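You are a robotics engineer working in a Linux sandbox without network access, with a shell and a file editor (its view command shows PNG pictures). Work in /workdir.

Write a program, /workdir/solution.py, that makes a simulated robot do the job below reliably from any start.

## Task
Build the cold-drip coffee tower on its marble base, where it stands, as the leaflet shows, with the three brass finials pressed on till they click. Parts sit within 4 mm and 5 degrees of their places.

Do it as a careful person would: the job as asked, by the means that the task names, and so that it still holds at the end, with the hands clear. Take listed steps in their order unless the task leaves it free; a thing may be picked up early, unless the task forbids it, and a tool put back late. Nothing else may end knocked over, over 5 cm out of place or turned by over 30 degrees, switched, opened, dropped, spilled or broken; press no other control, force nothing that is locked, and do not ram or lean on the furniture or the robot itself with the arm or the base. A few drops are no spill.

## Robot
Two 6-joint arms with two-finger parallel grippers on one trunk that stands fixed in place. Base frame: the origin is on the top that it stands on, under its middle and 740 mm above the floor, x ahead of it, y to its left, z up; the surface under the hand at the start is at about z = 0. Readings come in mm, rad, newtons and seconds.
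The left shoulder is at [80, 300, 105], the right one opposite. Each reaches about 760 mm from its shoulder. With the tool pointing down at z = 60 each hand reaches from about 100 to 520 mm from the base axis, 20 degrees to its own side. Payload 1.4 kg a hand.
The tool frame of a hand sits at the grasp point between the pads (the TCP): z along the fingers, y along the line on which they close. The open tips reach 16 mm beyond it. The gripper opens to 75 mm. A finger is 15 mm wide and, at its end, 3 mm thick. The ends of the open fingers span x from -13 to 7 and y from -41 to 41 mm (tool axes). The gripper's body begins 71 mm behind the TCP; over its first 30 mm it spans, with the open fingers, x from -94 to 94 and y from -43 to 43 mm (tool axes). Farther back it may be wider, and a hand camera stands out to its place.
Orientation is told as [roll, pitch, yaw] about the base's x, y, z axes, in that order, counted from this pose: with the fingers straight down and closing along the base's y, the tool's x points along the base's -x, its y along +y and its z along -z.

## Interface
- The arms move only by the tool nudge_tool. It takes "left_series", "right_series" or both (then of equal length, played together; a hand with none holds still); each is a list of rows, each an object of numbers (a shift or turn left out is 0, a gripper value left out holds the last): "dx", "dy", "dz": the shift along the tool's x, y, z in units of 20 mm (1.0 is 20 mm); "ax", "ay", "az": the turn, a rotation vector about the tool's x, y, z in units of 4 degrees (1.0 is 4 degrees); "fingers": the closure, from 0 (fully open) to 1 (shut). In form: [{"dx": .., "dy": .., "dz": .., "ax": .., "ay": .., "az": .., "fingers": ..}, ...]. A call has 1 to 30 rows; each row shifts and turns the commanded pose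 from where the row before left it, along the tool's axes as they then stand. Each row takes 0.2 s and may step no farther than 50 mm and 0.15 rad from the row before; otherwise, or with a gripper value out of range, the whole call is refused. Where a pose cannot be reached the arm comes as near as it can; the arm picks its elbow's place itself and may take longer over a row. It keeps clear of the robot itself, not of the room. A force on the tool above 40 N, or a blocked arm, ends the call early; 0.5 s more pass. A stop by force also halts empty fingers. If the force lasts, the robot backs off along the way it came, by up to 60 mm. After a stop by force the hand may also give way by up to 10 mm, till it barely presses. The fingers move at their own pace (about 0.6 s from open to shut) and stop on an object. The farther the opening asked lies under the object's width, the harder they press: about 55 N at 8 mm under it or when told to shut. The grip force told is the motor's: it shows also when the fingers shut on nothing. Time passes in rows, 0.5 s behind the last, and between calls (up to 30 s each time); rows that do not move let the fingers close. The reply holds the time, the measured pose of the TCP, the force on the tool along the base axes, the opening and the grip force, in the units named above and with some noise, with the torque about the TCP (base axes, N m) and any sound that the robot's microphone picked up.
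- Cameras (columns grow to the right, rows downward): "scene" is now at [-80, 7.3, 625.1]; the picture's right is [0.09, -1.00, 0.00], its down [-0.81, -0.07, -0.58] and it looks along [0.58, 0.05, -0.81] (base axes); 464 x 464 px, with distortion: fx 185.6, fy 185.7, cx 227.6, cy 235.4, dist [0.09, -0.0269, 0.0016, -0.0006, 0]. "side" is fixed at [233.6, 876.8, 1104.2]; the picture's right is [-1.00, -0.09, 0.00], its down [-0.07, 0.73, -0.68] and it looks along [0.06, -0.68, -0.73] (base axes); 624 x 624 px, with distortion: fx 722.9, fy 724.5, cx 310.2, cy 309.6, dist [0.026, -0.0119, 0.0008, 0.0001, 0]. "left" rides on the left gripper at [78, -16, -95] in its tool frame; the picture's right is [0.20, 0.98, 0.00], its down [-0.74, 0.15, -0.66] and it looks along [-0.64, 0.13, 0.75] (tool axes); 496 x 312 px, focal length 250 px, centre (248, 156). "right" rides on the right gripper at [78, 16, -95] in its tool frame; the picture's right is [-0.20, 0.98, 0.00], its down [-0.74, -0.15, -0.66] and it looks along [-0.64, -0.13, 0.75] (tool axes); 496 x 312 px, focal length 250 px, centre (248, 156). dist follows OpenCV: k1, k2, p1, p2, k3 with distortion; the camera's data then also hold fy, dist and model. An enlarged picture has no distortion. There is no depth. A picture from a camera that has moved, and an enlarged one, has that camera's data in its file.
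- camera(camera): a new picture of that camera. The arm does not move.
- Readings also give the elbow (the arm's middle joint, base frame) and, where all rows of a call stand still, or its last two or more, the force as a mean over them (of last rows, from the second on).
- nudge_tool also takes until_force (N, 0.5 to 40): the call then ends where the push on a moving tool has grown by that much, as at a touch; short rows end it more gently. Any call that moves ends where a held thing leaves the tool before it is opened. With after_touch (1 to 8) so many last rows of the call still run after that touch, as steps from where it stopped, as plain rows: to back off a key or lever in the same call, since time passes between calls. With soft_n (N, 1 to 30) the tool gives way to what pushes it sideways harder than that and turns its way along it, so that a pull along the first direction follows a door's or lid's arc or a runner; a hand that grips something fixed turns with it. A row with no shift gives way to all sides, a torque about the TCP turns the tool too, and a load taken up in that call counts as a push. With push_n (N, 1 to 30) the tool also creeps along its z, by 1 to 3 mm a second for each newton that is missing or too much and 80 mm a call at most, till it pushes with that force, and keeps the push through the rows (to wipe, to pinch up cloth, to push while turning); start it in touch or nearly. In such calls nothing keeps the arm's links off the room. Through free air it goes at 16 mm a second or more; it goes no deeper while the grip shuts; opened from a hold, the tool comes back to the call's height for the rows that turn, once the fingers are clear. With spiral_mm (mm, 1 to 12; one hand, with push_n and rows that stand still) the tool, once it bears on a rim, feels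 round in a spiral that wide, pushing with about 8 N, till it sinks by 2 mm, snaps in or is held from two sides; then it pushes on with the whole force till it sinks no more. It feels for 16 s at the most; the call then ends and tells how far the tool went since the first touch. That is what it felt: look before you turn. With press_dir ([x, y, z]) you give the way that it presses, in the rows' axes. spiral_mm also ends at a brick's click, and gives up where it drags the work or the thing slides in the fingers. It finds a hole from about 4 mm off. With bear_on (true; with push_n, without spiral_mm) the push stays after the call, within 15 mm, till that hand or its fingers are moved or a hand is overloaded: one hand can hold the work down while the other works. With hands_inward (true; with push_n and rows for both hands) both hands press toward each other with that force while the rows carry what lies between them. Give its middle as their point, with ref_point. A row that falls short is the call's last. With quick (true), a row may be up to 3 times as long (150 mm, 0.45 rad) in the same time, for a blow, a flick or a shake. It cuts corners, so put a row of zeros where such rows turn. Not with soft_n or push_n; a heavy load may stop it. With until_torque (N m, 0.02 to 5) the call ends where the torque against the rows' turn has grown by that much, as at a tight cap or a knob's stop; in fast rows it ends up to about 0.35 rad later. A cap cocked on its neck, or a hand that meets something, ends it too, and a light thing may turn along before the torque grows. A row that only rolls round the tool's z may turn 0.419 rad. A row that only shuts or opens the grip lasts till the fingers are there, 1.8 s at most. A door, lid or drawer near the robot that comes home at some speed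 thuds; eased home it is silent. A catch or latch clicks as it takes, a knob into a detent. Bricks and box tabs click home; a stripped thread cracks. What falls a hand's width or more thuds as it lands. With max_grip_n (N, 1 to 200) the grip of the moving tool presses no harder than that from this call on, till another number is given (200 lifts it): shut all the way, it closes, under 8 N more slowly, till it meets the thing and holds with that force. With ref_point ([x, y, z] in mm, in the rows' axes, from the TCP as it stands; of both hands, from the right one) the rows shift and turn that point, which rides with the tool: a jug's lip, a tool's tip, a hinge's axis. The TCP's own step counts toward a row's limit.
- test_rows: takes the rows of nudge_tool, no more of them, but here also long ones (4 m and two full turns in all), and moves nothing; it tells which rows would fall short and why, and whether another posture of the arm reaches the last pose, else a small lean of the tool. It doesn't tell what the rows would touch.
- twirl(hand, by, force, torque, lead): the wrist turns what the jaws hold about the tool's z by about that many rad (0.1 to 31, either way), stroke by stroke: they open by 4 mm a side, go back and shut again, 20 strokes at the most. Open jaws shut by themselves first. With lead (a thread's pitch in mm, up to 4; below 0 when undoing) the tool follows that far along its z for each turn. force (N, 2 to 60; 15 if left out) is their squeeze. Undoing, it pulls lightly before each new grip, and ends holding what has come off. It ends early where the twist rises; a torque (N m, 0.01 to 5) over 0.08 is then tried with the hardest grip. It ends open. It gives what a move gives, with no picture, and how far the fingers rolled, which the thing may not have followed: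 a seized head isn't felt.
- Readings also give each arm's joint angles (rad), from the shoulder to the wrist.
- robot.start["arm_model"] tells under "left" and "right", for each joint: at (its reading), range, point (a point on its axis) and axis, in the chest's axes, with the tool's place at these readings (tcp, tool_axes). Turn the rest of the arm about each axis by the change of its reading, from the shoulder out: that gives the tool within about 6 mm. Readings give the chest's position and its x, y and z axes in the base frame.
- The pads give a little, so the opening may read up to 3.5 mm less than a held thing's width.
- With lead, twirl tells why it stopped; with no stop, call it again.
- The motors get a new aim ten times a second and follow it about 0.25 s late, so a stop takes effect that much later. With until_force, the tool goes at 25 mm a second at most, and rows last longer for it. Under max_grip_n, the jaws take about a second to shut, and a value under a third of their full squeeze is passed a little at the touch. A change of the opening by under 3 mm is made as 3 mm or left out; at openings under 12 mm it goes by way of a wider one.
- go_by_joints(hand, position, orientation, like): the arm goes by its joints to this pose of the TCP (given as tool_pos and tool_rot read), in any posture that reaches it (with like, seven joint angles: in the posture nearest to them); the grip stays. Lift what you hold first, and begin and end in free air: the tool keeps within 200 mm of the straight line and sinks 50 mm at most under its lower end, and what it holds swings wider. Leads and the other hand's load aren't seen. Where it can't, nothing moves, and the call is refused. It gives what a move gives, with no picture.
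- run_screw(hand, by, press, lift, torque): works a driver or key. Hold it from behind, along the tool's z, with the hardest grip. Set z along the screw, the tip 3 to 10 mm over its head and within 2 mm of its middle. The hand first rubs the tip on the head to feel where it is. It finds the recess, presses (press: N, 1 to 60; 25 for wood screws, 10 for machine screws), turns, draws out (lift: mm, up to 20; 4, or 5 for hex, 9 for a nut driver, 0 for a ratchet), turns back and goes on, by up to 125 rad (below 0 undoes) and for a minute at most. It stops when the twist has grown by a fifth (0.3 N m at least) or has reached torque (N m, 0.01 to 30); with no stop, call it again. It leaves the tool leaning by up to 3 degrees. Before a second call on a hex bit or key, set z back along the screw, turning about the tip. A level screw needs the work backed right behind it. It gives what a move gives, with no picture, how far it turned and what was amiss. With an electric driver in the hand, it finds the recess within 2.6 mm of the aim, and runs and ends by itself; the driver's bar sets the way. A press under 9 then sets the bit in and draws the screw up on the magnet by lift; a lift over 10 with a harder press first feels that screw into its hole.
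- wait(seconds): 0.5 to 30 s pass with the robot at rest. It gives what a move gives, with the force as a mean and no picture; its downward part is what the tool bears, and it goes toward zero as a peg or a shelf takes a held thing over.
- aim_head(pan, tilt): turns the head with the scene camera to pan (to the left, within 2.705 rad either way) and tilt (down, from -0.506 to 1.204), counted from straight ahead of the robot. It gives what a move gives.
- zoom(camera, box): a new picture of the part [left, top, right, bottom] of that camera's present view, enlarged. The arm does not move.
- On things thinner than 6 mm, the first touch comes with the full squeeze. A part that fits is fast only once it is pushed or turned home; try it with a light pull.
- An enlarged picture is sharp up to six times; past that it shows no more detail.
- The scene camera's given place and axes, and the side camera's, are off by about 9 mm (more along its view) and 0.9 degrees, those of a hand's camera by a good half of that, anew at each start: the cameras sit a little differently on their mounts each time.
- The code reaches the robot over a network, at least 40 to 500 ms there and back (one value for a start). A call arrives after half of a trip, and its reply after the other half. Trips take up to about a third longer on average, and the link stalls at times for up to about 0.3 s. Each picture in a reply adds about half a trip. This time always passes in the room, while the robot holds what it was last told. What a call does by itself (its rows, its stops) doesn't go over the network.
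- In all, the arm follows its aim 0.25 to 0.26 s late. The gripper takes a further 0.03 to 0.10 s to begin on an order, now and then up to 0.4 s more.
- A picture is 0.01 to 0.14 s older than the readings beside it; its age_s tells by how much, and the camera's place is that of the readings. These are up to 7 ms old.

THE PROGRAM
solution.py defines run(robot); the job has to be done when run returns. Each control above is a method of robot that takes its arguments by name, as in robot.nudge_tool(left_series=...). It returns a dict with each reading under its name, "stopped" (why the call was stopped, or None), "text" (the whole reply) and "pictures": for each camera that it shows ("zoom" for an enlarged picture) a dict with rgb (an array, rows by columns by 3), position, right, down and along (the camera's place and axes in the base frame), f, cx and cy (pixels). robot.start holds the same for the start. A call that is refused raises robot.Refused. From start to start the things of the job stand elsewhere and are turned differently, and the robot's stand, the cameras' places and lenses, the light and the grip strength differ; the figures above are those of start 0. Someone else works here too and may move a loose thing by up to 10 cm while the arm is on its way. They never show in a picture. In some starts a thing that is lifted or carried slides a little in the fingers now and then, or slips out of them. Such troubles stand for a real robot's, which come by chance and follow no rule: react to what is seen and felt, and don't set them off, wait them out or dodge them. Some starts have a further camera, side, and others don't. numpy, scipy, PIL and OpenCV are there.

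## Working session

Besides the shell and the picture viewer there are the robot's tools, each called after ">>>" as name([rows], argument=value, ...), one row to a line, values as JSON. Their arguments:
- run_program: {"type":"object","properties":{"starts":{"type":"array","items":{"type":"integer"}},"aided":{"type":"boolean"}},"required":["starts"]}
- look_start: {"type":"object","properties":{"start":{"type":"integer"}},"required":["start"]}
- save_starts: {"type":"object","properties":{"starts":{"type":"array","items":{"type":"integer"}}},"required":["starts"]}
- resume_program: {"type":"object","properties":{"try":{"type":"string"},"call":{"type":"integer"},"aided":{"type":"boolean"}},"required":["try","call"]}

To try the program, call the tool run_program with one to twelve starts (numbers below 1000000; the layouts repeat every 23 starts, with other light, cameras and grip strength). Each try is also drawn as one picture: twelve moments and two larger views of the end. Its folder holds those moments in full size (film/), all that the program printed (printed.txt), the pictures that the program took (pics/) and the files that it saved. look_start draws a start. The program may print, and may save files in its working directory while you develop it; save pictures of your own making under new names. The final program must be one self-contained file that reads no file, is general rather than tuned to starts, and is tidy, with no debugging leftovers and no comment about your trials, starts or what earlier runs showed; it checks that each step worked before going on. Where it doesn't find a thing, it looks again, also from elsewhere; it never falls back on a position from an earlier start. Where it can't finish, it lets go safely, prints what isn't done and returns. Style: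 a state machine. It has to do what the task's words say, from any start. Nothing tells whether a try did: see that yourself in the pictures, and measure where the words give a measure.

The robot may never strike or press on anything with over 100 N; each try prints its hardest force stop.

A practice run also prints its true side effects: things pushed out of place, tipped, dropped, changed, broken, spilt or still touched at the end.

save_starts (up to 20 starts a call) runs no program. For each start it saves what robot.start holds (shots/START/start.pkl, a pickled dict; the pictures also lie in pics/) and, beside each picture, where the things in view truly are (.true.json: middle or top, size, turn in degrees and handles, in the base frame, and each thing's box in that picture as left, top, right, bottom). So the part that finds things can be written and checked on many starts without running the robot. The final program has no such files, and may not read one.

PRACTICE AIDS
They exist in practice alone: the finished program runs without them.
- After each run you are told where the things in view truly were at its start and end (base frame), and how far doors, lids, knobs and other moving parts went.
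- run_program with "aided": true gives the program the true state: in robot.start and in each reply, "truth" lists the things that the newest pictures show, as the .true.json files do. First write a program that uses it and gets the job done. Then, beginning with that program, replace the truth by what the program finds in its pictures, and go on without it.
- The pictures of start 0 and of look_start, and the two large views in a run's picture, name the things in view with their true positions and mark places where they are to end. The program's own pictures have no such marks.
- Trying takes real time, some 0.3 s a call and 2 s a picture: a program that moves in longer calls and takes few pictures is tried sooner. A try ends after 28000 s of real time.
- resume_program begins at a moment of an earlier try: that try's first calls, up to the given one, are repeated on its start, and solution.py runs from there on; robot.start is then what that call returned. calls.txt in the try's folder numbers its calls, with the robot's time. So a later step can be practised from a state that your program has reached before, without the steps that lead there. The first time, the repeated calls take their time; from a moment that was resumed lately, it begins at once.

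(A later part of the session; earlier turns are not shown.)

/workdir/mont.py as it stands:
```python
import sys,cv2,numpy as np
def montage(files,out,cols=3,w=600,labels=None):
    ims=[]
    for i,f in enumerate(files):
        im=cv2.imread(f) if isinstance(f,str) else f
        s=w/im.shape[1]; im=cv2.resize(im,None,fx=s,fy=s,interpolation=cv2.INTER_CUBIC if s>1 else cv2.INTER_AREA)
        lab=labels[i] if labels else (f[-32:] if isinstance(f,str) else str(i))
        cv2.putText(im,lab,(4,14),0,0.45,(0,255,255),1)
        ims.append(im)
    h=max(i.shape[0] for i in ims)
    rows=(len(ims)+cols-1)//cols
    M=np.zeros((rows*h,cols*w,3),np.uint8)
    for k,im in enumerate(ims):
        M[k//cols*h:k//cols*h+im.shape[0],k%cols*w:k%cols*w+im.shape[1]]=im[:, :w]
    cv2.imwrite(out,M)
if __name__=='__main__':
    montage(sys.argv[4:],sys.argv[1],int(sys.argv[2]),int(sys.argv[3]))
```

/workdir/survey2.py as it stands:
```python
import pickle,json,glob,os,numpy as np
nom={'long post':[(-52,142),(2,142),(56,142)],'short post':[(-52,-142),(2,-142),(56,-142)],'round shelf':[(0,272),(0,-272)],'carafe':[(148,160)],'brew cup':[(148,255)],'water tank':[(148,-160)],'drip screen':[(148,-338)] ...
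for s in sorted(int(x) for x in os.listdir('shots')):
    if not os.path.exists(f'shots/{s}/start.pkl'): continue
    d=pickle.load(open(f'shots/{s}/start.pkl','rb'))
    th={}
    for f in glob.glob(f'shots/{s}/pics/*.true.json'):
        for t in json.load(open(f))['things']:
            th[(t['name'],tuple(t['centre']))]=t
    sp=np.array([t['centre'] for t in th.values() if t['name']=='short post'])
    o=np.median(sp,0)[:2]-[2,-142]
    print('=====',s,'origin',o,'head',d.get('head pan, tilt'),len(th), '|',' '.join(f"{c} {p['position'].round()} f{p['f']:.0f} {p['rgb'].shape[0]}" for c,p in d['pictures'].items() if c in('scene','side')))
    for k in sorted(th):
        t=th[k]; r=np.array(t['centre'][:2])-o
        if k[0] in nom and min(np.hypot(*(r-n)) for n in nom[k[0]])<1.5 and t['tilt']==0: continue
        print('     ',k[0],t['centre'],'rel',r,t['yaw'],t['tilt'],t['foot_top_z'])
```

View /workdir/runs/004_start2/film.png

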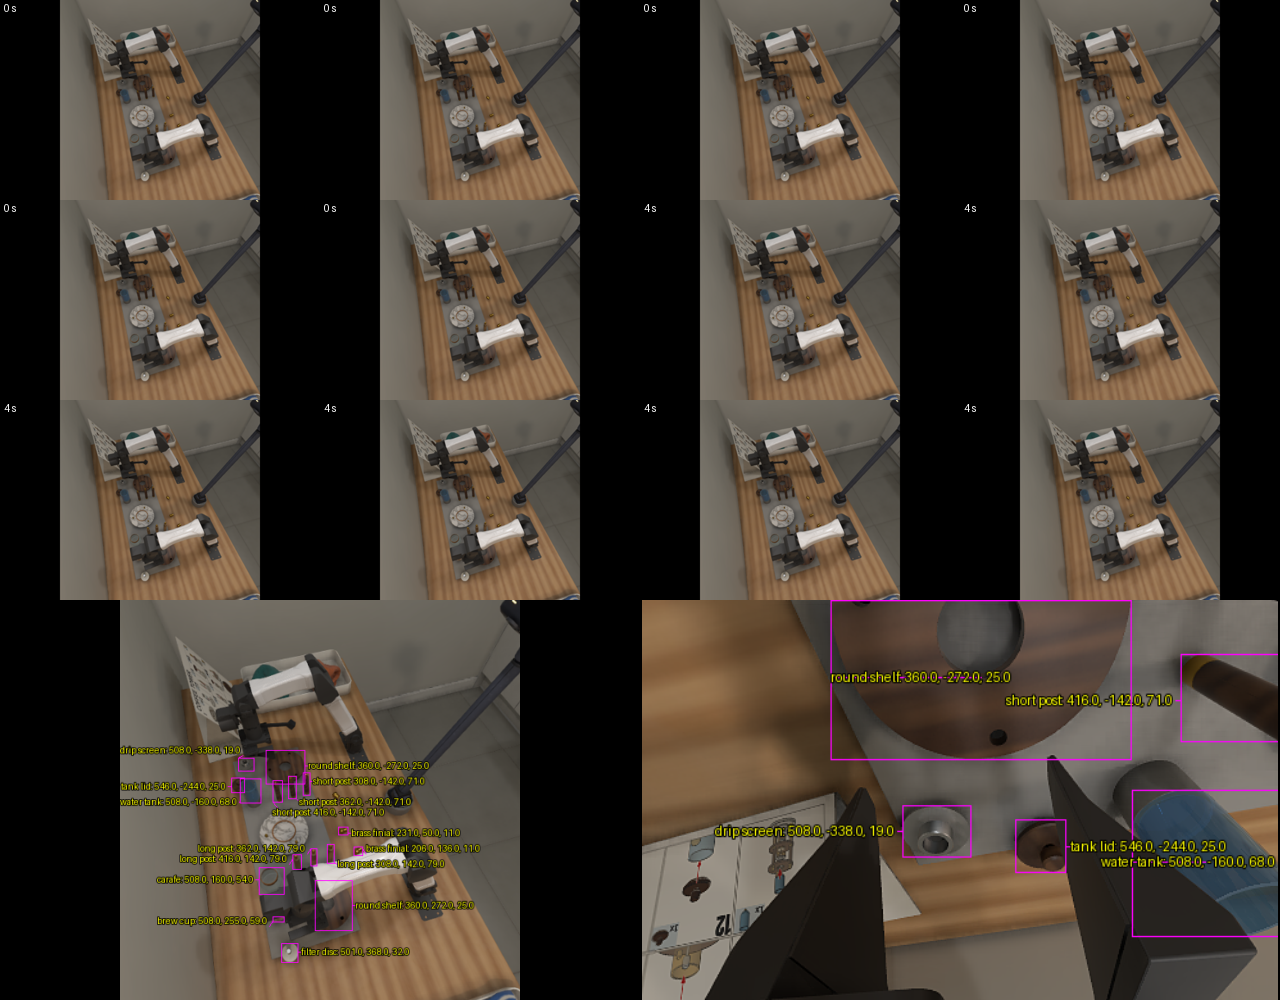

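View /workdir/v/a.png

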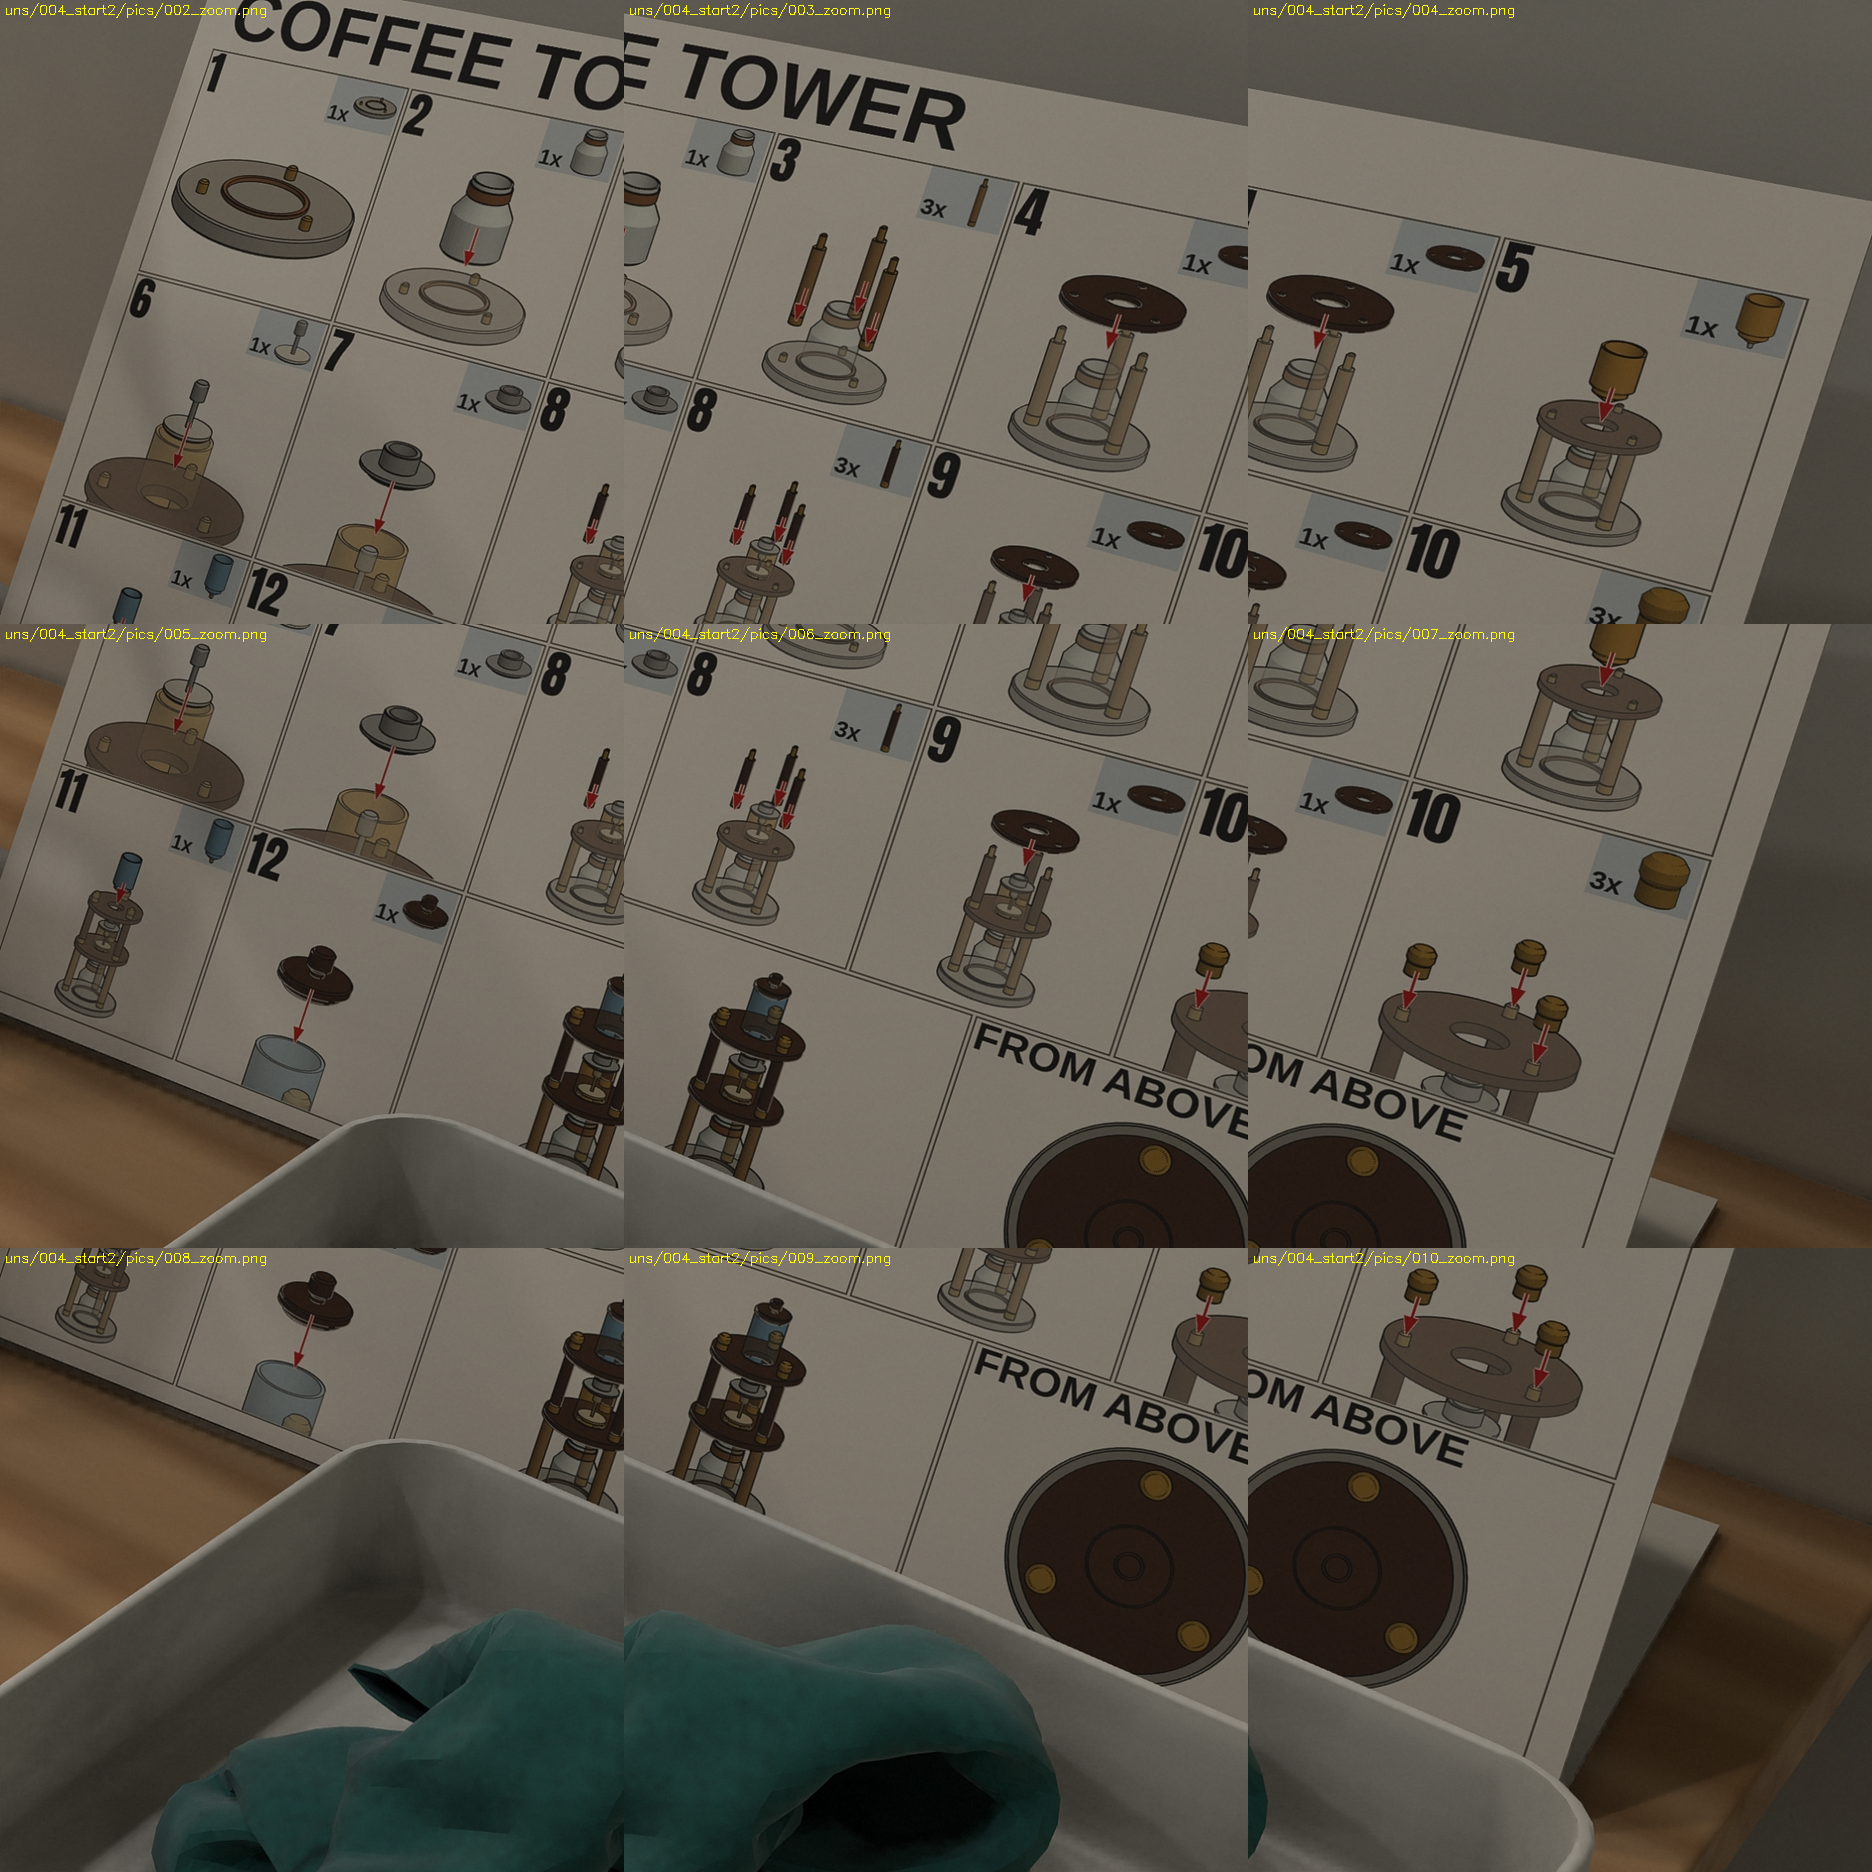

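```bash
cd /workdir
cat > solution.py <<'E'
import numpy as np, cv2, time, pickle
def run(robot):
    def show(r):
        print({k:(v if k!='pictures' else list(v)) for k,v in r.items() if k!='text'})
        print(r['text'])
    t=time.time()
    r=robot.nudge_tool(left_series=[{'dz':-1}]*3,right_series=[{'dz':-1}]*3); show(r); print('real',time.time()-t); t=time.time()
    r=robot.wait(seconds=0.5); show(r); print('real',time.time()-t); t=time.time()
    r=robot.camera(camera='left'); show(r); print('real',time.time()-t); t=time.time()
    r=robot.zoom(camera='left',box=[200,100,300,200]); show(r); print('real',time.time()-t,r['pictures']['zoom']['rgb'].shape); t=time.time()
    r=robot.zoom(camera='left',box=[0,0,496,312]); show(r); print('real',time.time()-t,r['pictures']['zoom']['rgb'].shape); t=time.time()
    r=robot.zoom(camera='left',box=[200,0,300,312]); show(r); print('real',time.time()-t,r['pictures']['zoom']['rgb'].shape); t=time.time()
    r=robot.zoom(camera='left',box=[100.5,100,400.2,150]); show(r); print('real',time.time()-t,r['pictures']['zoom']['rgb'].shape); t=time.time()
    r=robot.test_rows(left_series=[{'dz':-5}]); show(r); print('real',time.time()-t); t=time.time()
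    r=robot.go_by_joints(hand='left',position=[350,300,250],orientation=[0,-0.6,0]); show(r); print('real',time.time()-t); t=time.time()
    r=robot.nudge_tool(left_series=[{'dz':0}]); show(r); print('real',time.time()-t); t=time.time()
    print([a for a in dir(robot) if not a.startswith('_')])
E
```

```text
(no output)
```

>>> run_program(starts=[2])

```text
start 2: the program ran to its end; ended at 7 s after 10 calls; force stops 0; side effects: none; picture: runs/005_start2/film.png
truly, at the start (base frame, mm): long post middle [308.0, 142.0, 79.0], turned -90.0 degrees; short post middle [308.0, -142.0, 71.0], turned -90.0 degrees; long post middle [362.0, 142.0, 79.0], turned -90.0 degrees; short post middle [362.0, -142.0, 71.0], turned -90.0 degrees; long post middle [416.0, 142.0, 79.0], turned -90.0 degrees; short post middle [416.0, -142.0, 71.0], turned -90.0 degrees; round shelf middle [360.0, 272.0, 25.0], turned -90.0 degrees; round shelf middle [360.0, -272.0, 25.0], turned -90.0 degrees; carafe middle [508.0, 160.0, 54.0], turned -90.0 degrees; brew cup middle [508.0, 255.0, 59.0], turned -90.0 degrees; water tank middle [508.0, -160.0, 68.0], turned -90.0 degrees; filter disc middle [501.0, 368.0, 32.0], turned -177.0 degrees; drip screen middle [508.0, -338.0, 19.0], turned -90.0 degrees; tank lid middle [546.0, -244.0, 25.0], turned 28.0 degrees; brass finial middle [206.0, 136.0, 11.0], turned -160.0 degrees; brass finial middle [231.0, 50.0, 11.0], turned -172.0 degrees
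truly, at the end (base frame, mm): long post middle [308.0, 142.0, 79.0], turned -90.0 degrees; short post middle [308.0, -142.0, 71.0], turned -90.0 degrees; long post middle [362.0, 142.0, 79.0], turned -90.0 degrees; short post middle [362.0, -142.0, 71.0], turned -90.0 degrees; long post middle [416.0, 142.0, 79.0], turned -90.0 degrees; short post middle [416.0, -142.0, 71.0], turned -90.0 degrees; round shelf middle [360.0, 272.0, 25.0], turned -90.0 degrees; round shelf middle [360.0, -272.0, 25.0], turned -90.0 degrees; carafe middle [508.0, 160.0, 54.0], turned -90.0 degrees; brew cup middle [508.0, 255.0, 59.0], turned -90.0 degrees; water tank middle [508.0, -160.0, 68.0], turned -90.0 degrees; filter disc middle [501.0, 368.0, 32.0], turned -177.0 degrees; drip screen middle [508.0, -338.0, 19.0], turned -90.0 degrees; tank lid middle [546.0, -244.0, 25.0], turned 28.0 degrees; brass finial middle [206.0, 136.0, 11.0], turned -160.0 degrees; brass finial middle [231.0, 50.0, 11.0], turned -172.0 degrees
.4, 249.9]
left_tool_rot: [-0.005, -0.598, 0.0]
left_ft_force: [0.6, -0.8, -0.3]
left_ft_torque: [0.01, 0.04, 0.04]
left_finger_gap: 74.9
left_gripper_force: 0.1
left_joint angles: [0.0, -0.208, 0.0, 1.569, 1.182, 1.566, 0.0]
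left_elbow: [24.9, 299.9, 362.9]
right_tool_pos: [396.3, -296.2, 146.9]
right_tool_rot: [0.005, 0.023, 0.002]
right_ft_force: [-1.1, 0.2, -0.1]
right_ft_torque: [0.0, -0.02, -0.01]
right_finger_gap: 74.9
right_gripper_force: 0.1
right_joint angles: [0.007, 0.463, 0.0, 1.171, 1.532, 1.566, 0.005]
right_elbow: [198.0, -299.0, 340.9]
chest position: [-0.0, 0.1, 105.1]
chest axes: [[1.0, 0.0001, 0.0], [-0.0001, 1.0, 0.0], [0.0, 0.0, 1.0]]
real 1.6497092247009277
{'stopped': None, 'time': 6.6, 'left_tool_pos': [351.5, 299.4, 250.0], 'left_tool_rot': [-0.003, -0.598, 0.0], 'left_ft_force': [0.8, 0.6, -0.7], 'left_mean force': [0.48, -0.04, 0.37], 'left_ft_torque': [0.04, -0.03, 0.0], 'left_finger_gap': 74.9, 'left_gripper_force': 0.1, 'left_joint angles': [0.0, -0.208, 0.0, 1.569, 1.183, 1.567, 0.0], 'left_elbow': [24.9, 299.9, 362.9], 'right_tool_pos': [396.4, -296.3, 146.9], 'right_tool_rot': [0.005, 0.023, 0.002], 'right_ft_force': [-0.6, -0.4, -0.1], 'right_mean force': [-0.59, 0.19, -0.52], 'right_ft_torque': [0.0, 0.01, -0.02], 'right_finger_gap': 74.9, 'right_gripper_force': 0.1, 'right_joint angles': [0.007, 0.463, 0.0, 1.171, 1.532, 1.566, 0.005], 'right_elbow': [198.0, -299.0, 340.9], "left joints allow a turn about the tool's z of": [2.094, -2.094], 'chest position': [-0.0, 0.1, 105.1], 'chest axes': [[1.0, 0.0, 0.0], [0.0, 1.0, 0.0], [0.0, 0.0, 1.0]], 'pictures': []}
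time: 6.6
left_tool_pos: [351.5, 299.4, 250.0]
left_tool_rot: [-0.003, -0.598, 0.0]
left_ft_force: [0.8, 0.6, -0.7]
left_mean force: [0.48, -0.04, 0.37]
left_ft_torque: [0.04, -0.03, 0.0]
left_finger_gap: 74.9
left_gripper_force: 0.1
left_joint angles: [0.0, -0.208, 0.0, 1.569, 1.183, 1.567, 0.0]
left_elbow: [24.9, 299.9, 362.9]
right_tool_pos: [396.4, -296.3, 146.9]
right_tool_rot: [0.005, 0.023, 0.002]
right_ft_force: [-0.6, -0.4, -0.1]
right_mean force: [-0.59, 0.19, -0.52]
right_ft_torque: [0.0, 0.01, -0.02]
right_finger_gap: 74.9
right_gripper_force: 0.1
right_joint angles: [0.007, 0.463, 0.0, 1.171, 1.532, 1.566, 0.005]
right_elbow: [198.0, -299.0, 340.9]
left joints allow a turn about the tool's z of: [2.094, -2.094]
chest position: [-0.0, 0.1, 105.1]
chest axes: [[1.0, 0.0, 0.0], [0.0, 1.0, 0.0], [0.0, 0.0, 1.0]]
real 1.9963891506195068
['Refused', 'start']
```

```bash
cd /workdir; grep -v -E "^(left_|right_|chest|time:)" runs/005_start2/printed.txt | cut -c1-700; cat runs/005_start2/calls.txt; ls runs/005_start2/pics
```

```text
{'stopped': None, 'time': 1.1, 'left_tool_pos': [396.4, 296.7, 151.8], 'left_tool_rot': [-0.005, 0.007, 0.0], 'left_ft_force': [-1.9, 0.3, -0.8], 'left_ft_torque': [0.0, -0.04, 0.01], 'left_finger_gap': 74.9, 'left_gripper_force': 0.3, 'left_joint angles': [0.007, 0.449, 0.0, 1.166, 1.532, 1.566, 0.005], 'left_elbow': [195.2, 298.9, 343.0], 'left hand out of reach, approached as far as the arm can': 'row 2 (row 2: joint 4 at its end (1 is at the shoulder); short by 11.0 mm and 0.0 rad)', 'right_tool_pos': [395.9, -296.8, 146.7], 'right_tool_rot': [0.005, 0.024, 0.0], 'right_ft_force': [-3.0, 0.6, -1.2], 'right_ft_torque': [0.0, -0.03, 0.01], 'right_finger_gap': 74.9, 'right_gripper_force': 0
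left hand out of reach, approached as far as the arm can: row 2 (row 2: joint 4 at its end (1 is at the shoulder); short by 11.0 mm and 0.0 rad)
right hand out of reach, approached as far as the arm can: row 2 (row 2: joint 4 at its end (1 is at the shoulder); short by 16.0 mm and 0.0 rad)
left joints allow a turn about the tool's z of: [2.094, -2.094]
right joints allow a turn about the tool's z of: [2.094, -2.094]
real 1.5805556774139404
{'stopped': None, 'time': 2.4, 'left_tool_pos': [396.5, 296.7, 151.8], 'left_tool_rot': [-0.005, 0.005, 0.0], 'left_ft_force': [-0.5, 0.3, -1.1], 'left_mean force': [-0.76, 0.41, -0.7], 'left_ft_torque': [0.01, -0.01, 0.03], 'left_finger_gap': 74.9, 'left_gripper_force': 0.0, 'left_joint angles': [0.007, 0.449, 0.0, 1.166, 1.532, 1.566, 0.005], 'left_elbow': [195.2, 298.9, 343.0], 'right_tool_pos': [396.3, -296.3, 146.9], 'right_tool_rot': [0.005, 0.024, 0.002], 'right_ft_force': [-0.9, 0.6, -0.4], 'right_mean force': [-1.1, -0.02, -0.53], 'right_ft_torque': [-0.01, 0.02, 0.0], 'right_finger_gap': 74.9, 'right_gripper_force': 0.0, 'right_joint angles': [0.007, 0.463, 0.0, 1.171, 1.532, 1.566
real 1.4558184146881104
{'stopped': None, 'taken': '', 'pictures': ['left']}
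taken
real 0.9332258701324463
{'stopped': None, '3.12 times; it has an f, cx and cy of its own': '', 'pictures': ['zoom']}
3.12 times; it has an f, cx and cy of its own
real 0.908611536026001 (312, 496, 3)
{'stopped': None, '1.00 times; it has an f, cx and cy of its own': '', 'pictures': ['zoom']}
1.00 times; it has an f, cx and cy of its own
real 0.9087765216827393 (312, 496, 3)
{'stopped': None, '1.00 times; it has an f, cx and cy of its own': '', 'pictures': ['zoom']}
1.00 times; it has an f, cx and cy of its own
real 0.888803243637085 (312, 496, 3)
{'stopped': None, '1.65 times; it has an f, cx and cy of its own': '', 'pictures': ['zoom']}
1.65 times; it has an f, cx and cy of its own
real 0.7887825965881348 (312, 496, 3)
{'stopped': None, 'left hand would fall short': 'row 1 (row 1: joint 4 at its end (1 is at the shoulder); short by 99.0 mm and 0.0 rad; no clear posture reaches the last pose from here; it does with the tool turned by [0.367, -0.367, 0.0] rad about the base axes)', 'pictures': []}
left hand would fall short: row 1 (row 1: joint 4 at its end (1 is at the shoulder); short by 99.0 mm and 0.0 rad; no clear posture reaches the last pose from here; it does with the tool turned by [0.367, -0.367, 0.0] rad about the base axes)
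real 0.574796199798584
{'stopped': None, 'time': 5.7, 'left_tool_pos': [351.6, 299.4, 249.9], 'left_tool_rot': [-0.005, -0.598, 0.0], 'left_ft_force': [0.6, -0.8, -0.3], 'left_ft_torque': [0.01, 0.04, 0.04], 'left_finger_gap': 74.9, 'left_gripper_force': 0.1, 'left_joint angles': [0.0, -0.208, 0.0, 1.569, 1.182, 1.566, 0.0], 'left_elbow': [24.9, 299.9, 362.9], 'right_tool_pos': [396.3, -296.2, 146.9], 'right_tool_rot': [0.005, 0.023, 0.002], 'right_ft_force': [-1.1, 0.2, -0.1], 'right_ft_torque': [0.0, -0.02, -0.01], 'right_finger_gap': 74.9, 'right_gripper_force': 0.1, 'right_joint angles': [0.007, 0.463, 0.0, 1.171, 1.532, 1.566, 0.005], 'right_elbow': [198.0, -299.0, 340.9], 'chest position': [-0.0, 0.1, 105.1]
real 1.6497092247009277
{'stopped': None, 'time': 6.6, 'left_tool_pos': [351.5, 299.4, 250.0], 'left_tool_rot': [-0.003, -0.598, 0.0], 'left_ft_force': [0.8, 0.6, -0.7], 'left_mean force': [0.48, -0.04, 0.37], 'left_ft_torque': [0.04, -0.03, 0.0], 'left_finger_gap': 74.9, 'left_gripper_force': 0.1, 'left_joint angles': [0.0, -0.208, 0.0, 1.569, 1.183, 1.567, 0.0], 'left_elbow': [24.9, 299.9, 362.9], 'right_tool_pos': [396.4, -296.3, 146.9], 'right_tool_rot': [0.005, 0.023, 0.002], 'right_ft_force': [-0.6, -0.4, -0.1], 'right_mean force': [-0.59, 0.19, -0.52], 'right_ft_torque': [0.0, 0.01, -0.02], 'right_finger_gap': 74.9, 'right_gripper_force': 0.1, 'right_joint angles': [0.007, 0.463, 0.0, 1.171, 1.532, 1.566, 0.
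left joints allow a turn about the tool's z of: [2.094, -2.094]
real 1.9963891506195068
['Refused', 'start']
1 1.1 s nudge_tool
2 2.4 s wait
3 2.6 s camera
4 3.0 s zoom
5 3.3 s zoom
6 3.7 s zoom
7 4.0 s zoom
8 4.3 s test_rows
9 5.7 s go_by_joints
10 6.6 s nudge_tool
000_left.json
000_left.png
000_right.json
000_right.png
000_scene.json
000_scene.png
000_side.json
000_side.png
003_left.json
003_left.png
004_zoom.json
004_zoom.png
005_zoom.json
005_zoom.png
006_zoom.json
006_zoom.png
007_zoom.json
007_zoom.png
```

```bash
cd /workdir
cat > kin.py <<'E'
import numpy as np, cv2, time, pickle, math
from scipy.spatial.transform import Rotation as Rot
DOWN=np.diag([-1.,1.,-1.])
def rotv(v): return cv2.Rodrigues(np.asarray(v,float))[0]
def logr(R): return Rot.from_matrix(R).as_rotvec()
def rpy2R(o): return Rot.from_euler('xyz',o).as_matrix()@DOWN
def R2rpy(R): return Rot.from_matrix(R@DOWN).as_euler('xyz')
def pose(p,R):
    T=np.eye(4); T[:3,:3]=R; T[:3,3]=p; return T
def aimed(az,tilt,roll=0.):
    return rotv([0,0,az])@rotv([0,-tilt,0])@DOWN@rotv([0,0,roll])
J=[0,1,3,4,5,6]
class Kin:
    def __init__(s,start,side):
        m=start['arm_model'][side]; s.side=side
        s.at=np.array(m['at'])[J]; s.lim=np.array(m['range'])[J]
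        s.pt=np.array(m['point'])[J]+[0,0,105.]; s.ax=np.array(m['axis'])[J]
        s.ax/=np.linalg.norm(s.ax,axis=1)[:,None]
        U,_,V=np.linalg.svd(np.array(m['tool_axes']).T)
        s.T0=pose(np.array(m['tcp'])+[0,0,105.],U@V)
        s.base=s.pt[0][:2]
    def chain(s,q):
        T=np.eye(4); P=[];A=[]
        for i in range(6):
            P.append(T[:3,:3]@s.pt[i]+T[:3,3]); A.append(T[:3,:3]@s.ax[i])
            R=rotv(s.ax[i]*(q[i]-s.at[i])); T=T@pose(s.pt[i]-R@s.pt[i],R)
        return T@s.T0,np.array(P),np.array(A)
    def fk(s,q): return s.chain(q)[0]
    def jac(s,q):
        T,P,A=s.chain(q); return T,np.vstack([np.cross(A,T[:3,3]-P).T,A.T])
    def ik(s,T,q=None):
        if q is None:
            d=T[:3,3][:2]-s.base; q=np.array([math.atan2(d[1],d[0])*s.ax[0][2],0.3,1.7,0.5,1.57,0])
        q=np.array(q,float)
        for _ in range(60):
            C,Jm=s.jac(q); e=np.r_[T[:3,3]-C[:3,3],200*logr(T[:3,:3]@C[:3,:3].T)]
            if np.linalg.norm(e)<0.02: break
            Jm[3:]*=200
            dq=np.linalg.solve(Jm.T@Jm+25*np.eye(6),Jm.T@e); dq*=min(1,0.4/np.abs(dq).max())
            q=np.clip(q+dq,s.lim[:,0],s.lim[:,1])
        return q,np.linalg.norm(e)
E
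cat > t1.py <<'E'
from kin import *
d=pickle.load(open('shots/0/start.pkl','rb'))
K=Kin(d,'left')
print(K.fk(np.array([0.0, -0.208, 0.0, 1.569, 1.183, 1.567, 0.0])[J]))
for r in (300,360,420,480,540,600,660):
    print('r',r)
    for tilt in (0,15,30,45,60,75,90):
        ok=[]
        for z in range(0,481,20):
            q,e=K.ik(pose([60+r,300,z],aimed(0,np.radians(tilt))))
            if e<0.5 and (np.minimum(q-K.lim[:,0],K.lim[:,1]-q)>0.05).all(): ok.append(z)
        print('   ',tilt,(min(ok),max(ok)) if ok else None,end='')
    print()
E
python3 t1.py
```

```text
[[-8.26667325e-01  2.17331741e-03  5.62686779e-01  3.51439714e+02]
 [ 3.35429605e-05  9.99992730e-01 -3.81308539e-03  2.99356619e+02]
 [-5.62690975e-01 -3.13327892e-03 -8.26661387e-01  2.49594601e+02]
 [ 0.00000000e+00  0.00000000e+00  0.00000000e+00  1.00000000e+00]]
r 300
    0 (0, 140)    15 (0, 220)    30 (0, 280)    45 (0, 360)    60 (0, 440)    75 (80, 480)    90 (160, 480)
r 360
    0 (0, 120)    15 (0, 200)    30 (0, 280)    45 (0, 360)    60 (0, 420)    75 (0, 480)    90 (100, 480)
r 420
    0 (0, 80)    15 (0, 180)    30 (0, 260)    45 (0, 340)    60 (0, 400)    75 (0, 480)    90 (80, 480)
r 480
    0 None    15 (0, 120)    30 (0, 220)    45 (0, 300)    60 (0, 380)    75 (0, 440)    90 (60, 480)
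r 540
    0 None    15 None    30 (0, 140)    45 (0, 240)    60 (0, 340)    75 (0, 420)    90 (0, 480)
r 600
    0 None    15 None    30 (0, 0)    45 (0, 160)    60 (0, 280)    75 (0, 360)    90 (0, 440)
r 660
    0 None    15 None    30 None    45 (0, 20)    60 (0, 180)    75 (0, 300)    90 (0, 380)
```

```bash
cd /workdir; cat > xarm.py <<'E'
LOG=[]
class Arm:
    def __init__(s,robot,side):
        s.r=robot; s.side=side; s.k=Kin(robot.start,side); s.take(robot.start); s.cmd=s.T.copy()
        p=robot.start['pictures'][side]
        s.cam=np.linalg.inv(s.T)@pose(p['position'],np.array([p['right'],p['down'],p['along']]).T)
    def take(s,r):
        h=s.side; s.last=r
        s.T=pose(r[h+'_tool_pos'],rpy2R(r[h+'_tool_rot'])); s.q=np.array(r[h+'_joint angles'])[J]; s.F=np.array(r[h+'_ft_force']); s.gap=r[h+'_finger_gap']
        for k in r:
            if 'reach' in k: print('  !!',k,r[k])
        if r.get('stopped'): print('  stopped',r['stopped'])
    def goto(s,T):
        r=s.r.go_by_joints(hand=s.side,position=[float(x) for x in T[:3,3]],orientation=[float(x) for x in R2rpy(T[:3,:3])]); s.take(r); s.cmd=T.copy(); return r
    def rows(s,Ts,step=30,ang=0.12,fingers=None):
        out=[];C=s.cmd
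        for T in Ts:
            w=logr(C[:3,:3].T@T[:3,:3]); d=T[:3,3]-C[:3,3]
            n=max(1,math.ceil(np.linalg.norm(d)/step),math.ceil(np.linalg.norm(w)/ang))
            for i in range(n):
                l=(C[:3,:3]@rotv(w*i/n)).T@d/n/20; a=np.degrees(w/n)/4
                out.append(dict(zip(('dx','dy','dz','ax','ay','az'),map(float,np.r_[l,a]))))
            C=T
        if fingers is not None: out[0]['fingers']=fingers
        s.cmd=C.copy(); return out
    def move(s,*Ts,step=30,ang=0.12,fingers=None,hold=0,**kw):
        rows=s.rows(Ts,step,ang,fingers)+[{'dx':0}]*hold
        for i in range(0,len(rows),30):
            r=s.r.nudge_tool(**{s.side+'_series':rows[i:i+30]},**kw); s.take(r)
        return r
    def err(s): return np.r_[s.T[:3,3]-s.cmd[:3,3],np.degrees(logr(s.T[:3,:3]@s.cmd[:3,:3].T))].round(2)
    def lookpose(s,target,tilt,dist,up=18,daz=0,roll=0):
        target=np.array(target,float); d=target[:2]-s.k.base
        R=aimed(math.atan2(d[1],d[0])+np.radians(daz),np.radians(tilt),np.radians(roll))
        ray=s.cam[:3,:3]@[0,-math.sin(np.radians(up)),math.cos(np.radians(up))]
        return pose(target-R@(s.cam[:3,3]+ray*dist),R)
    def shot(s,tag,box=None):
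        r=s.r.camera(camera=s.side) if box is None else s.r.zoom(camera=s.side,box=[float(b) for b in box])
        p=list(r['pictures'].values())[0]
        LOG.append(dict(tag=tag,side=s.side,q=s.q.copy(),T=s.T.copy(),cmd=s.cmd.copy(),gap=s.gap,pic=p)); return p
    def zoom_on(s,tag,target,size):
        c=np.linalg.inv(s.T@s.cam)@np.r_[target,1]; u=248+250.3*c[0]/c[2]; v=156+250.3*c[1]/c[2]
        h=min(156,max(26,250*size/c[2]/2)); w=h*496/312
        u=np.clip(u,w,496-w); v=np.clip(v,h,312-h)
        return s.shot(tag,[u-w,v-h,u+w,v+h])
def shift(T,d):
    T=T.copy(); T[:3,3]+=d; return T
def save(robot):
    st={k:v for k,v in robot.start.items() if k!='pictures'}
    pickle.dump((st,LOG),open('log.pkl','wb'))
E
cat > x1.py <<'E'
def run(robot):
    L=Arm(robot,'left'); R=Arm(robot,'right')
    np.set_printoptions(suppress=True,linewidth=150)
    print(L.cam.round(4)); print(R.cam.round(4))
    L.goto(pose([380,250,260],aimed(-0.2,0.7))); print('goto',L.err(),L.F)
    R.goto(pose([380,-250,260],aimed(0.2,0.7))); print('goto',R.err())
    P0=L.T[:3,3].copy()
    for ax in range(3):
        for sg,n in ((1,4),(-1,5)):
            for i in range(n):
                d=np.zeros(3); d[ax]=sg*1.0
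                L.move(shift(L.cmd,d)); print(ax,sg,(L.T[:3,3]-P0).round(1),L.err(),L.q,L.F)
    for d in ([0,0,50],[0,0,-50],[50,0,0],[-50,0,0],[0,50,0],[0,-50,0]):
        L.move(shift(L.cmd,d)); print(d,L.err(),L.F)
        L.take(robot.wait(seconds=1)); print('    wait',L.err(),L.F)
    for A,items in ((L,[('base',(360,0,20),35,270,200),('post',(308,142,80),45,260,160),('fin',(206,136,10),10,170,60),('car',(508,160,54),35,250,120),('cup',(508,255,59),35,240,120),('filt',(501,368,32),30,210,80),('shelf',(360,272,25),0,200,170)]),
                    (R,[('post',(308,-142,80),45,260,160),('tank',(508,-160,68),35,260,140),('lid',(546,-244,25),30,200,80),('scr',(508,-338,19),30,190,80)])):
        for n,p,tilt,dist,size in items:
            T=A.lookpose(p,tilt,dist,up=22); print(n,T[:3,3].round(),A.k.ik(T)[1].round(1))
            up=pose([*(A.cmd[:2,3]+T[:2,3])/2,230],aimed(0,0.7))
            A.move(up,T,hold=2); print('  ',A.err())
            A.shot(n); A.zoom_on(n,p,size*1.2)
        A.move(pose([300,A.k.base[1],250],aimed(0,0.7)))
    save(robot)
E
cat kin.py xarm.py x1.py > solution.py
```

```text
(no output)
```

>>> run_program(starts=[2])

```text
start 2: the program ran to its end; ended at 93 s after 76 calls; force stops 0; side effects: none; picture: runs/006_start2/film.png
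truly, at the start (base frame, mm): long post middle [308.0, 142.0, 79.0], turned -90.0 degrees; short post middle [308.0, -142.0, 71.0], turned -90.0 degrees; long post middle [362.0, 142.0, 79.0], turned -90.0 degrees; short post middle [362.0, -142.0, 71.0], turned -90.0 degrees; long post middle [416.0, 142.0, 79.0], turned -90.0 degrees; short post middle [416.0, -142.0, 71.0], turned -90.0 degrees; round shelf middle [360.0, 272.0, 25.0], turned -90.0 degrees; round shelf middle [360.0, -272.0, 25.0], turned -90.0 degrees; carafe middle [508.0, 160.0, 54.0], turned -90.0 degrees; brew cup middle [508.0, 255.0, 59.0], turned -90.0 degrees; water tank middle [508.0, -160.0, 68.0], turned -90.0 degrees; filter disc middle [501.0, 368.0, 32.0], turned -177.0 degrees; drip screen middle [508.0, -338.0, 19.0], turned -90.0 degrees; tank lid middle [546.0, -244.0, 25.0], turned 28.0 degrees; brass finial middle [206.0, 136.0, 11.0], turned -160.0 degrees; brass finial middle [231.0, 50.0, 11.0], turned -172.0 degrees
truly, at the end (base frame, mm): long post middle [308.0, 142.0, 79.0], turned -90.0 degrees; short post middle [308.0, -142.0, 71.0], turned -90.0 degrees; long post middle [362.0, 142.0, 79.0], turned -90.0 degrees; short post middle [362.0, -142.0, 71.0], turned -90.0 degrees; long post middle [416.0, 142.0, 79.0], turned -90.0 degrees; short post middle [416.0, -142.0, 71.0], turned -90.0 degrees; round shelf middle [360.0, 272.0, 25.0], turned -90.0 degrees; round shelf middle [360.0, -272.0, 25.0], turned -90.0 degrees; carafe middle [508.0, 160.0, 54.0], turned -90.0 degrees; brew cup middle [508.0, 255.0, 59.0], turned -90.0 degrees; water tank middle [508.0, -160.0, 68.0], turned -90.0 degrees; filter disc middle [501.0, 368.0, 32.0], turned -177.0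 degrees; drip screen middle [508.0, -338.0, 19.0], turned -90.0 degrees; tank lid middle [546.0, -244.0, 25.0], turned 28.0 degrees; brass finial middle [206.0, 136.0, 11.0], turned -160.0 degrees; brass finial middle [231.0, 50.0, 11.0], turned -172.0 degrees
32 -0.044] [ 0.4  0.1 -0.6]
2 1 [-2.6 -2.8  0.3] [-0.2  -0.3   0.    0.02  0.11 -0.17] [ 0.147 -0.171  1.534  1.08   1.534 -0.044] [-0.7  0.3 -1.1]
2 1 [-2.6 -2.6  1.2] [-0.2  -0.1  -0.1   0.02  0.11 -0.17] [ 0.147 -0.171  1.529  1.086  1.534 -0.044] [ 0.2  0.9 -1.2]
2 1 [-3.  -2.9  2.3] [-0.6  -0.4   0.   -0.    0.   -0.17] [ 0.147 -0.171  1.525  1.087  1.534 -0.044] [-0.3 -0.4  0.1]
2 -1 [-3.  -2.9  2.3] [-0.6  -0.4   1.   -0.    0.   -0.17] [ 0.147 -0.171  1.527  1.087  1.534 -0.044] [0.8 0.5 0.9]
2 -1 [-2.9 -2.9  1.8] [-0.5  -0.4   1.5   0.02  0.11 -0.17] [ 0.147 -0.171  1.529  1.086  1.534 -0.044] [0.  0.1 0.4]
2 -1 [-2.8 -3.   1.3] [-0.4  -0.5   2.    0.02  0.11 -0.23] [ 0.147 -0.171  1.531  1.086  1.534 -0.044] [0.7 0.7 0.1]
2 -1 [-2.7 -2.3 -1.9] [-0.3   0.2  -0.2  -0.01  0.41 -0.13] [ 0.145 -0.171  1.541  1.08   1.534 -0.044] [0.5 0.2 1.2]
2 -1 [-3.  -2.6 -2.8] [-0.6  -0.1  -0.1   0.08  0.39 -0.17] [ 0.147 -0.173  1.546  1.077  1.534 -0.044] [1.2 0.4 1.1]
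[0, 0, 50] [-1.    0.1  -0.7   0.05  0.22 -0.11] [-0.5  0.3 -2.6]
    wait [-1.    0.   -0.5   0.02  0.11 -0.11] [-0.7  0.6 -1.1]
[0, 0, -50] [ 0.4  -0.5  -0.2   0.08  0.39 -0.11] [ 1.2 -0.1  1.6]
    wait [ 0.3  -0.5  -0.4   0.08  0.39 -0.11] [ 0.7 -0.2  1. ]
[50, 0, 0] [-2.1  -0.1  -2.1  -0.01  0.41  0.1 ] [ 1.  -0.7  0.7]
    wait [-1.2  -0.3  -1.6   0.05  0.22  0.06] [-0.5 -0.5 -0.4]
[-50, 0, 0] [ 4.1   0.3   0.7  -0.2  -0.54 -0.13] [0.1 0.3 2.7]
    wait [ 3.1   0.1  -0.7  -0.23 -0.25 -0.21] [0.9 1.  0.7]
[0, 50, 0] [ 1.6   0.3  -0.7  -0.01 -0.06  0.23] [ 0.1 -0.6  0.1]
    wait [ 1.7   0.6  -0.7   0.07 -0.07  0.3 ] [ 1.5 -0.9 -0.3]
[0, -50, 0] [-0.7   0.8  -0.9  -0.14  0.2  -0.2 ] [ 0.   0.8 -1. ]
    wait [-0.8  -0.1  -0.9  -0.14  0.2  -0.09] [-0.4  0.6 -0.5]
base [290.  69. 148.] 0.0
   [ 1.44  1.1   1.   -0.06 -0.19  0.38]
post [215. 201. 184.] 0.0
   [-0.35 -0.22  0.9   0.12  0.49  0.25]
fin [219. 130.  80.] 0.0
   [-0.65 -0.26  1.96 -0.12 -0.33  0.05]
car [430. 185. 170.] 0.0
   [-2.23  0.62 -0.36  0.16  0.18  0.12]
cup [435. 264. 169.] 0.0
   [-0.75 -0.99  2.47  0.06 -0.3   0.3 ]
filt [459. 365. 128.] 0.0
   [-0.39 -1.66  3.55 -0.07 -0.21 -0.4 ]
shelf [376. 274. 120.] 0.0
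   [-0.85  0.45  1.09  0.1  -0.18 -0.05]
post [ 214. -200.  183.] 0.0
   [ 0.47  0.15  0.15 -0.04  0.21 -0.51]
tank [ 421. -186.  188.] 0.0
   [-2.32  0.02 -0.31 -0.12  0.07 -0.  ]
lid [ 512. -250.  113.] 0.0
   [-1.35  0.6   3.5   0.13 -0.3  -0.21]
scr [ 480. -339.  101.] 0.0
   [-0.37  0.47  1.99 -0.03 -0.37 -0.08]
```

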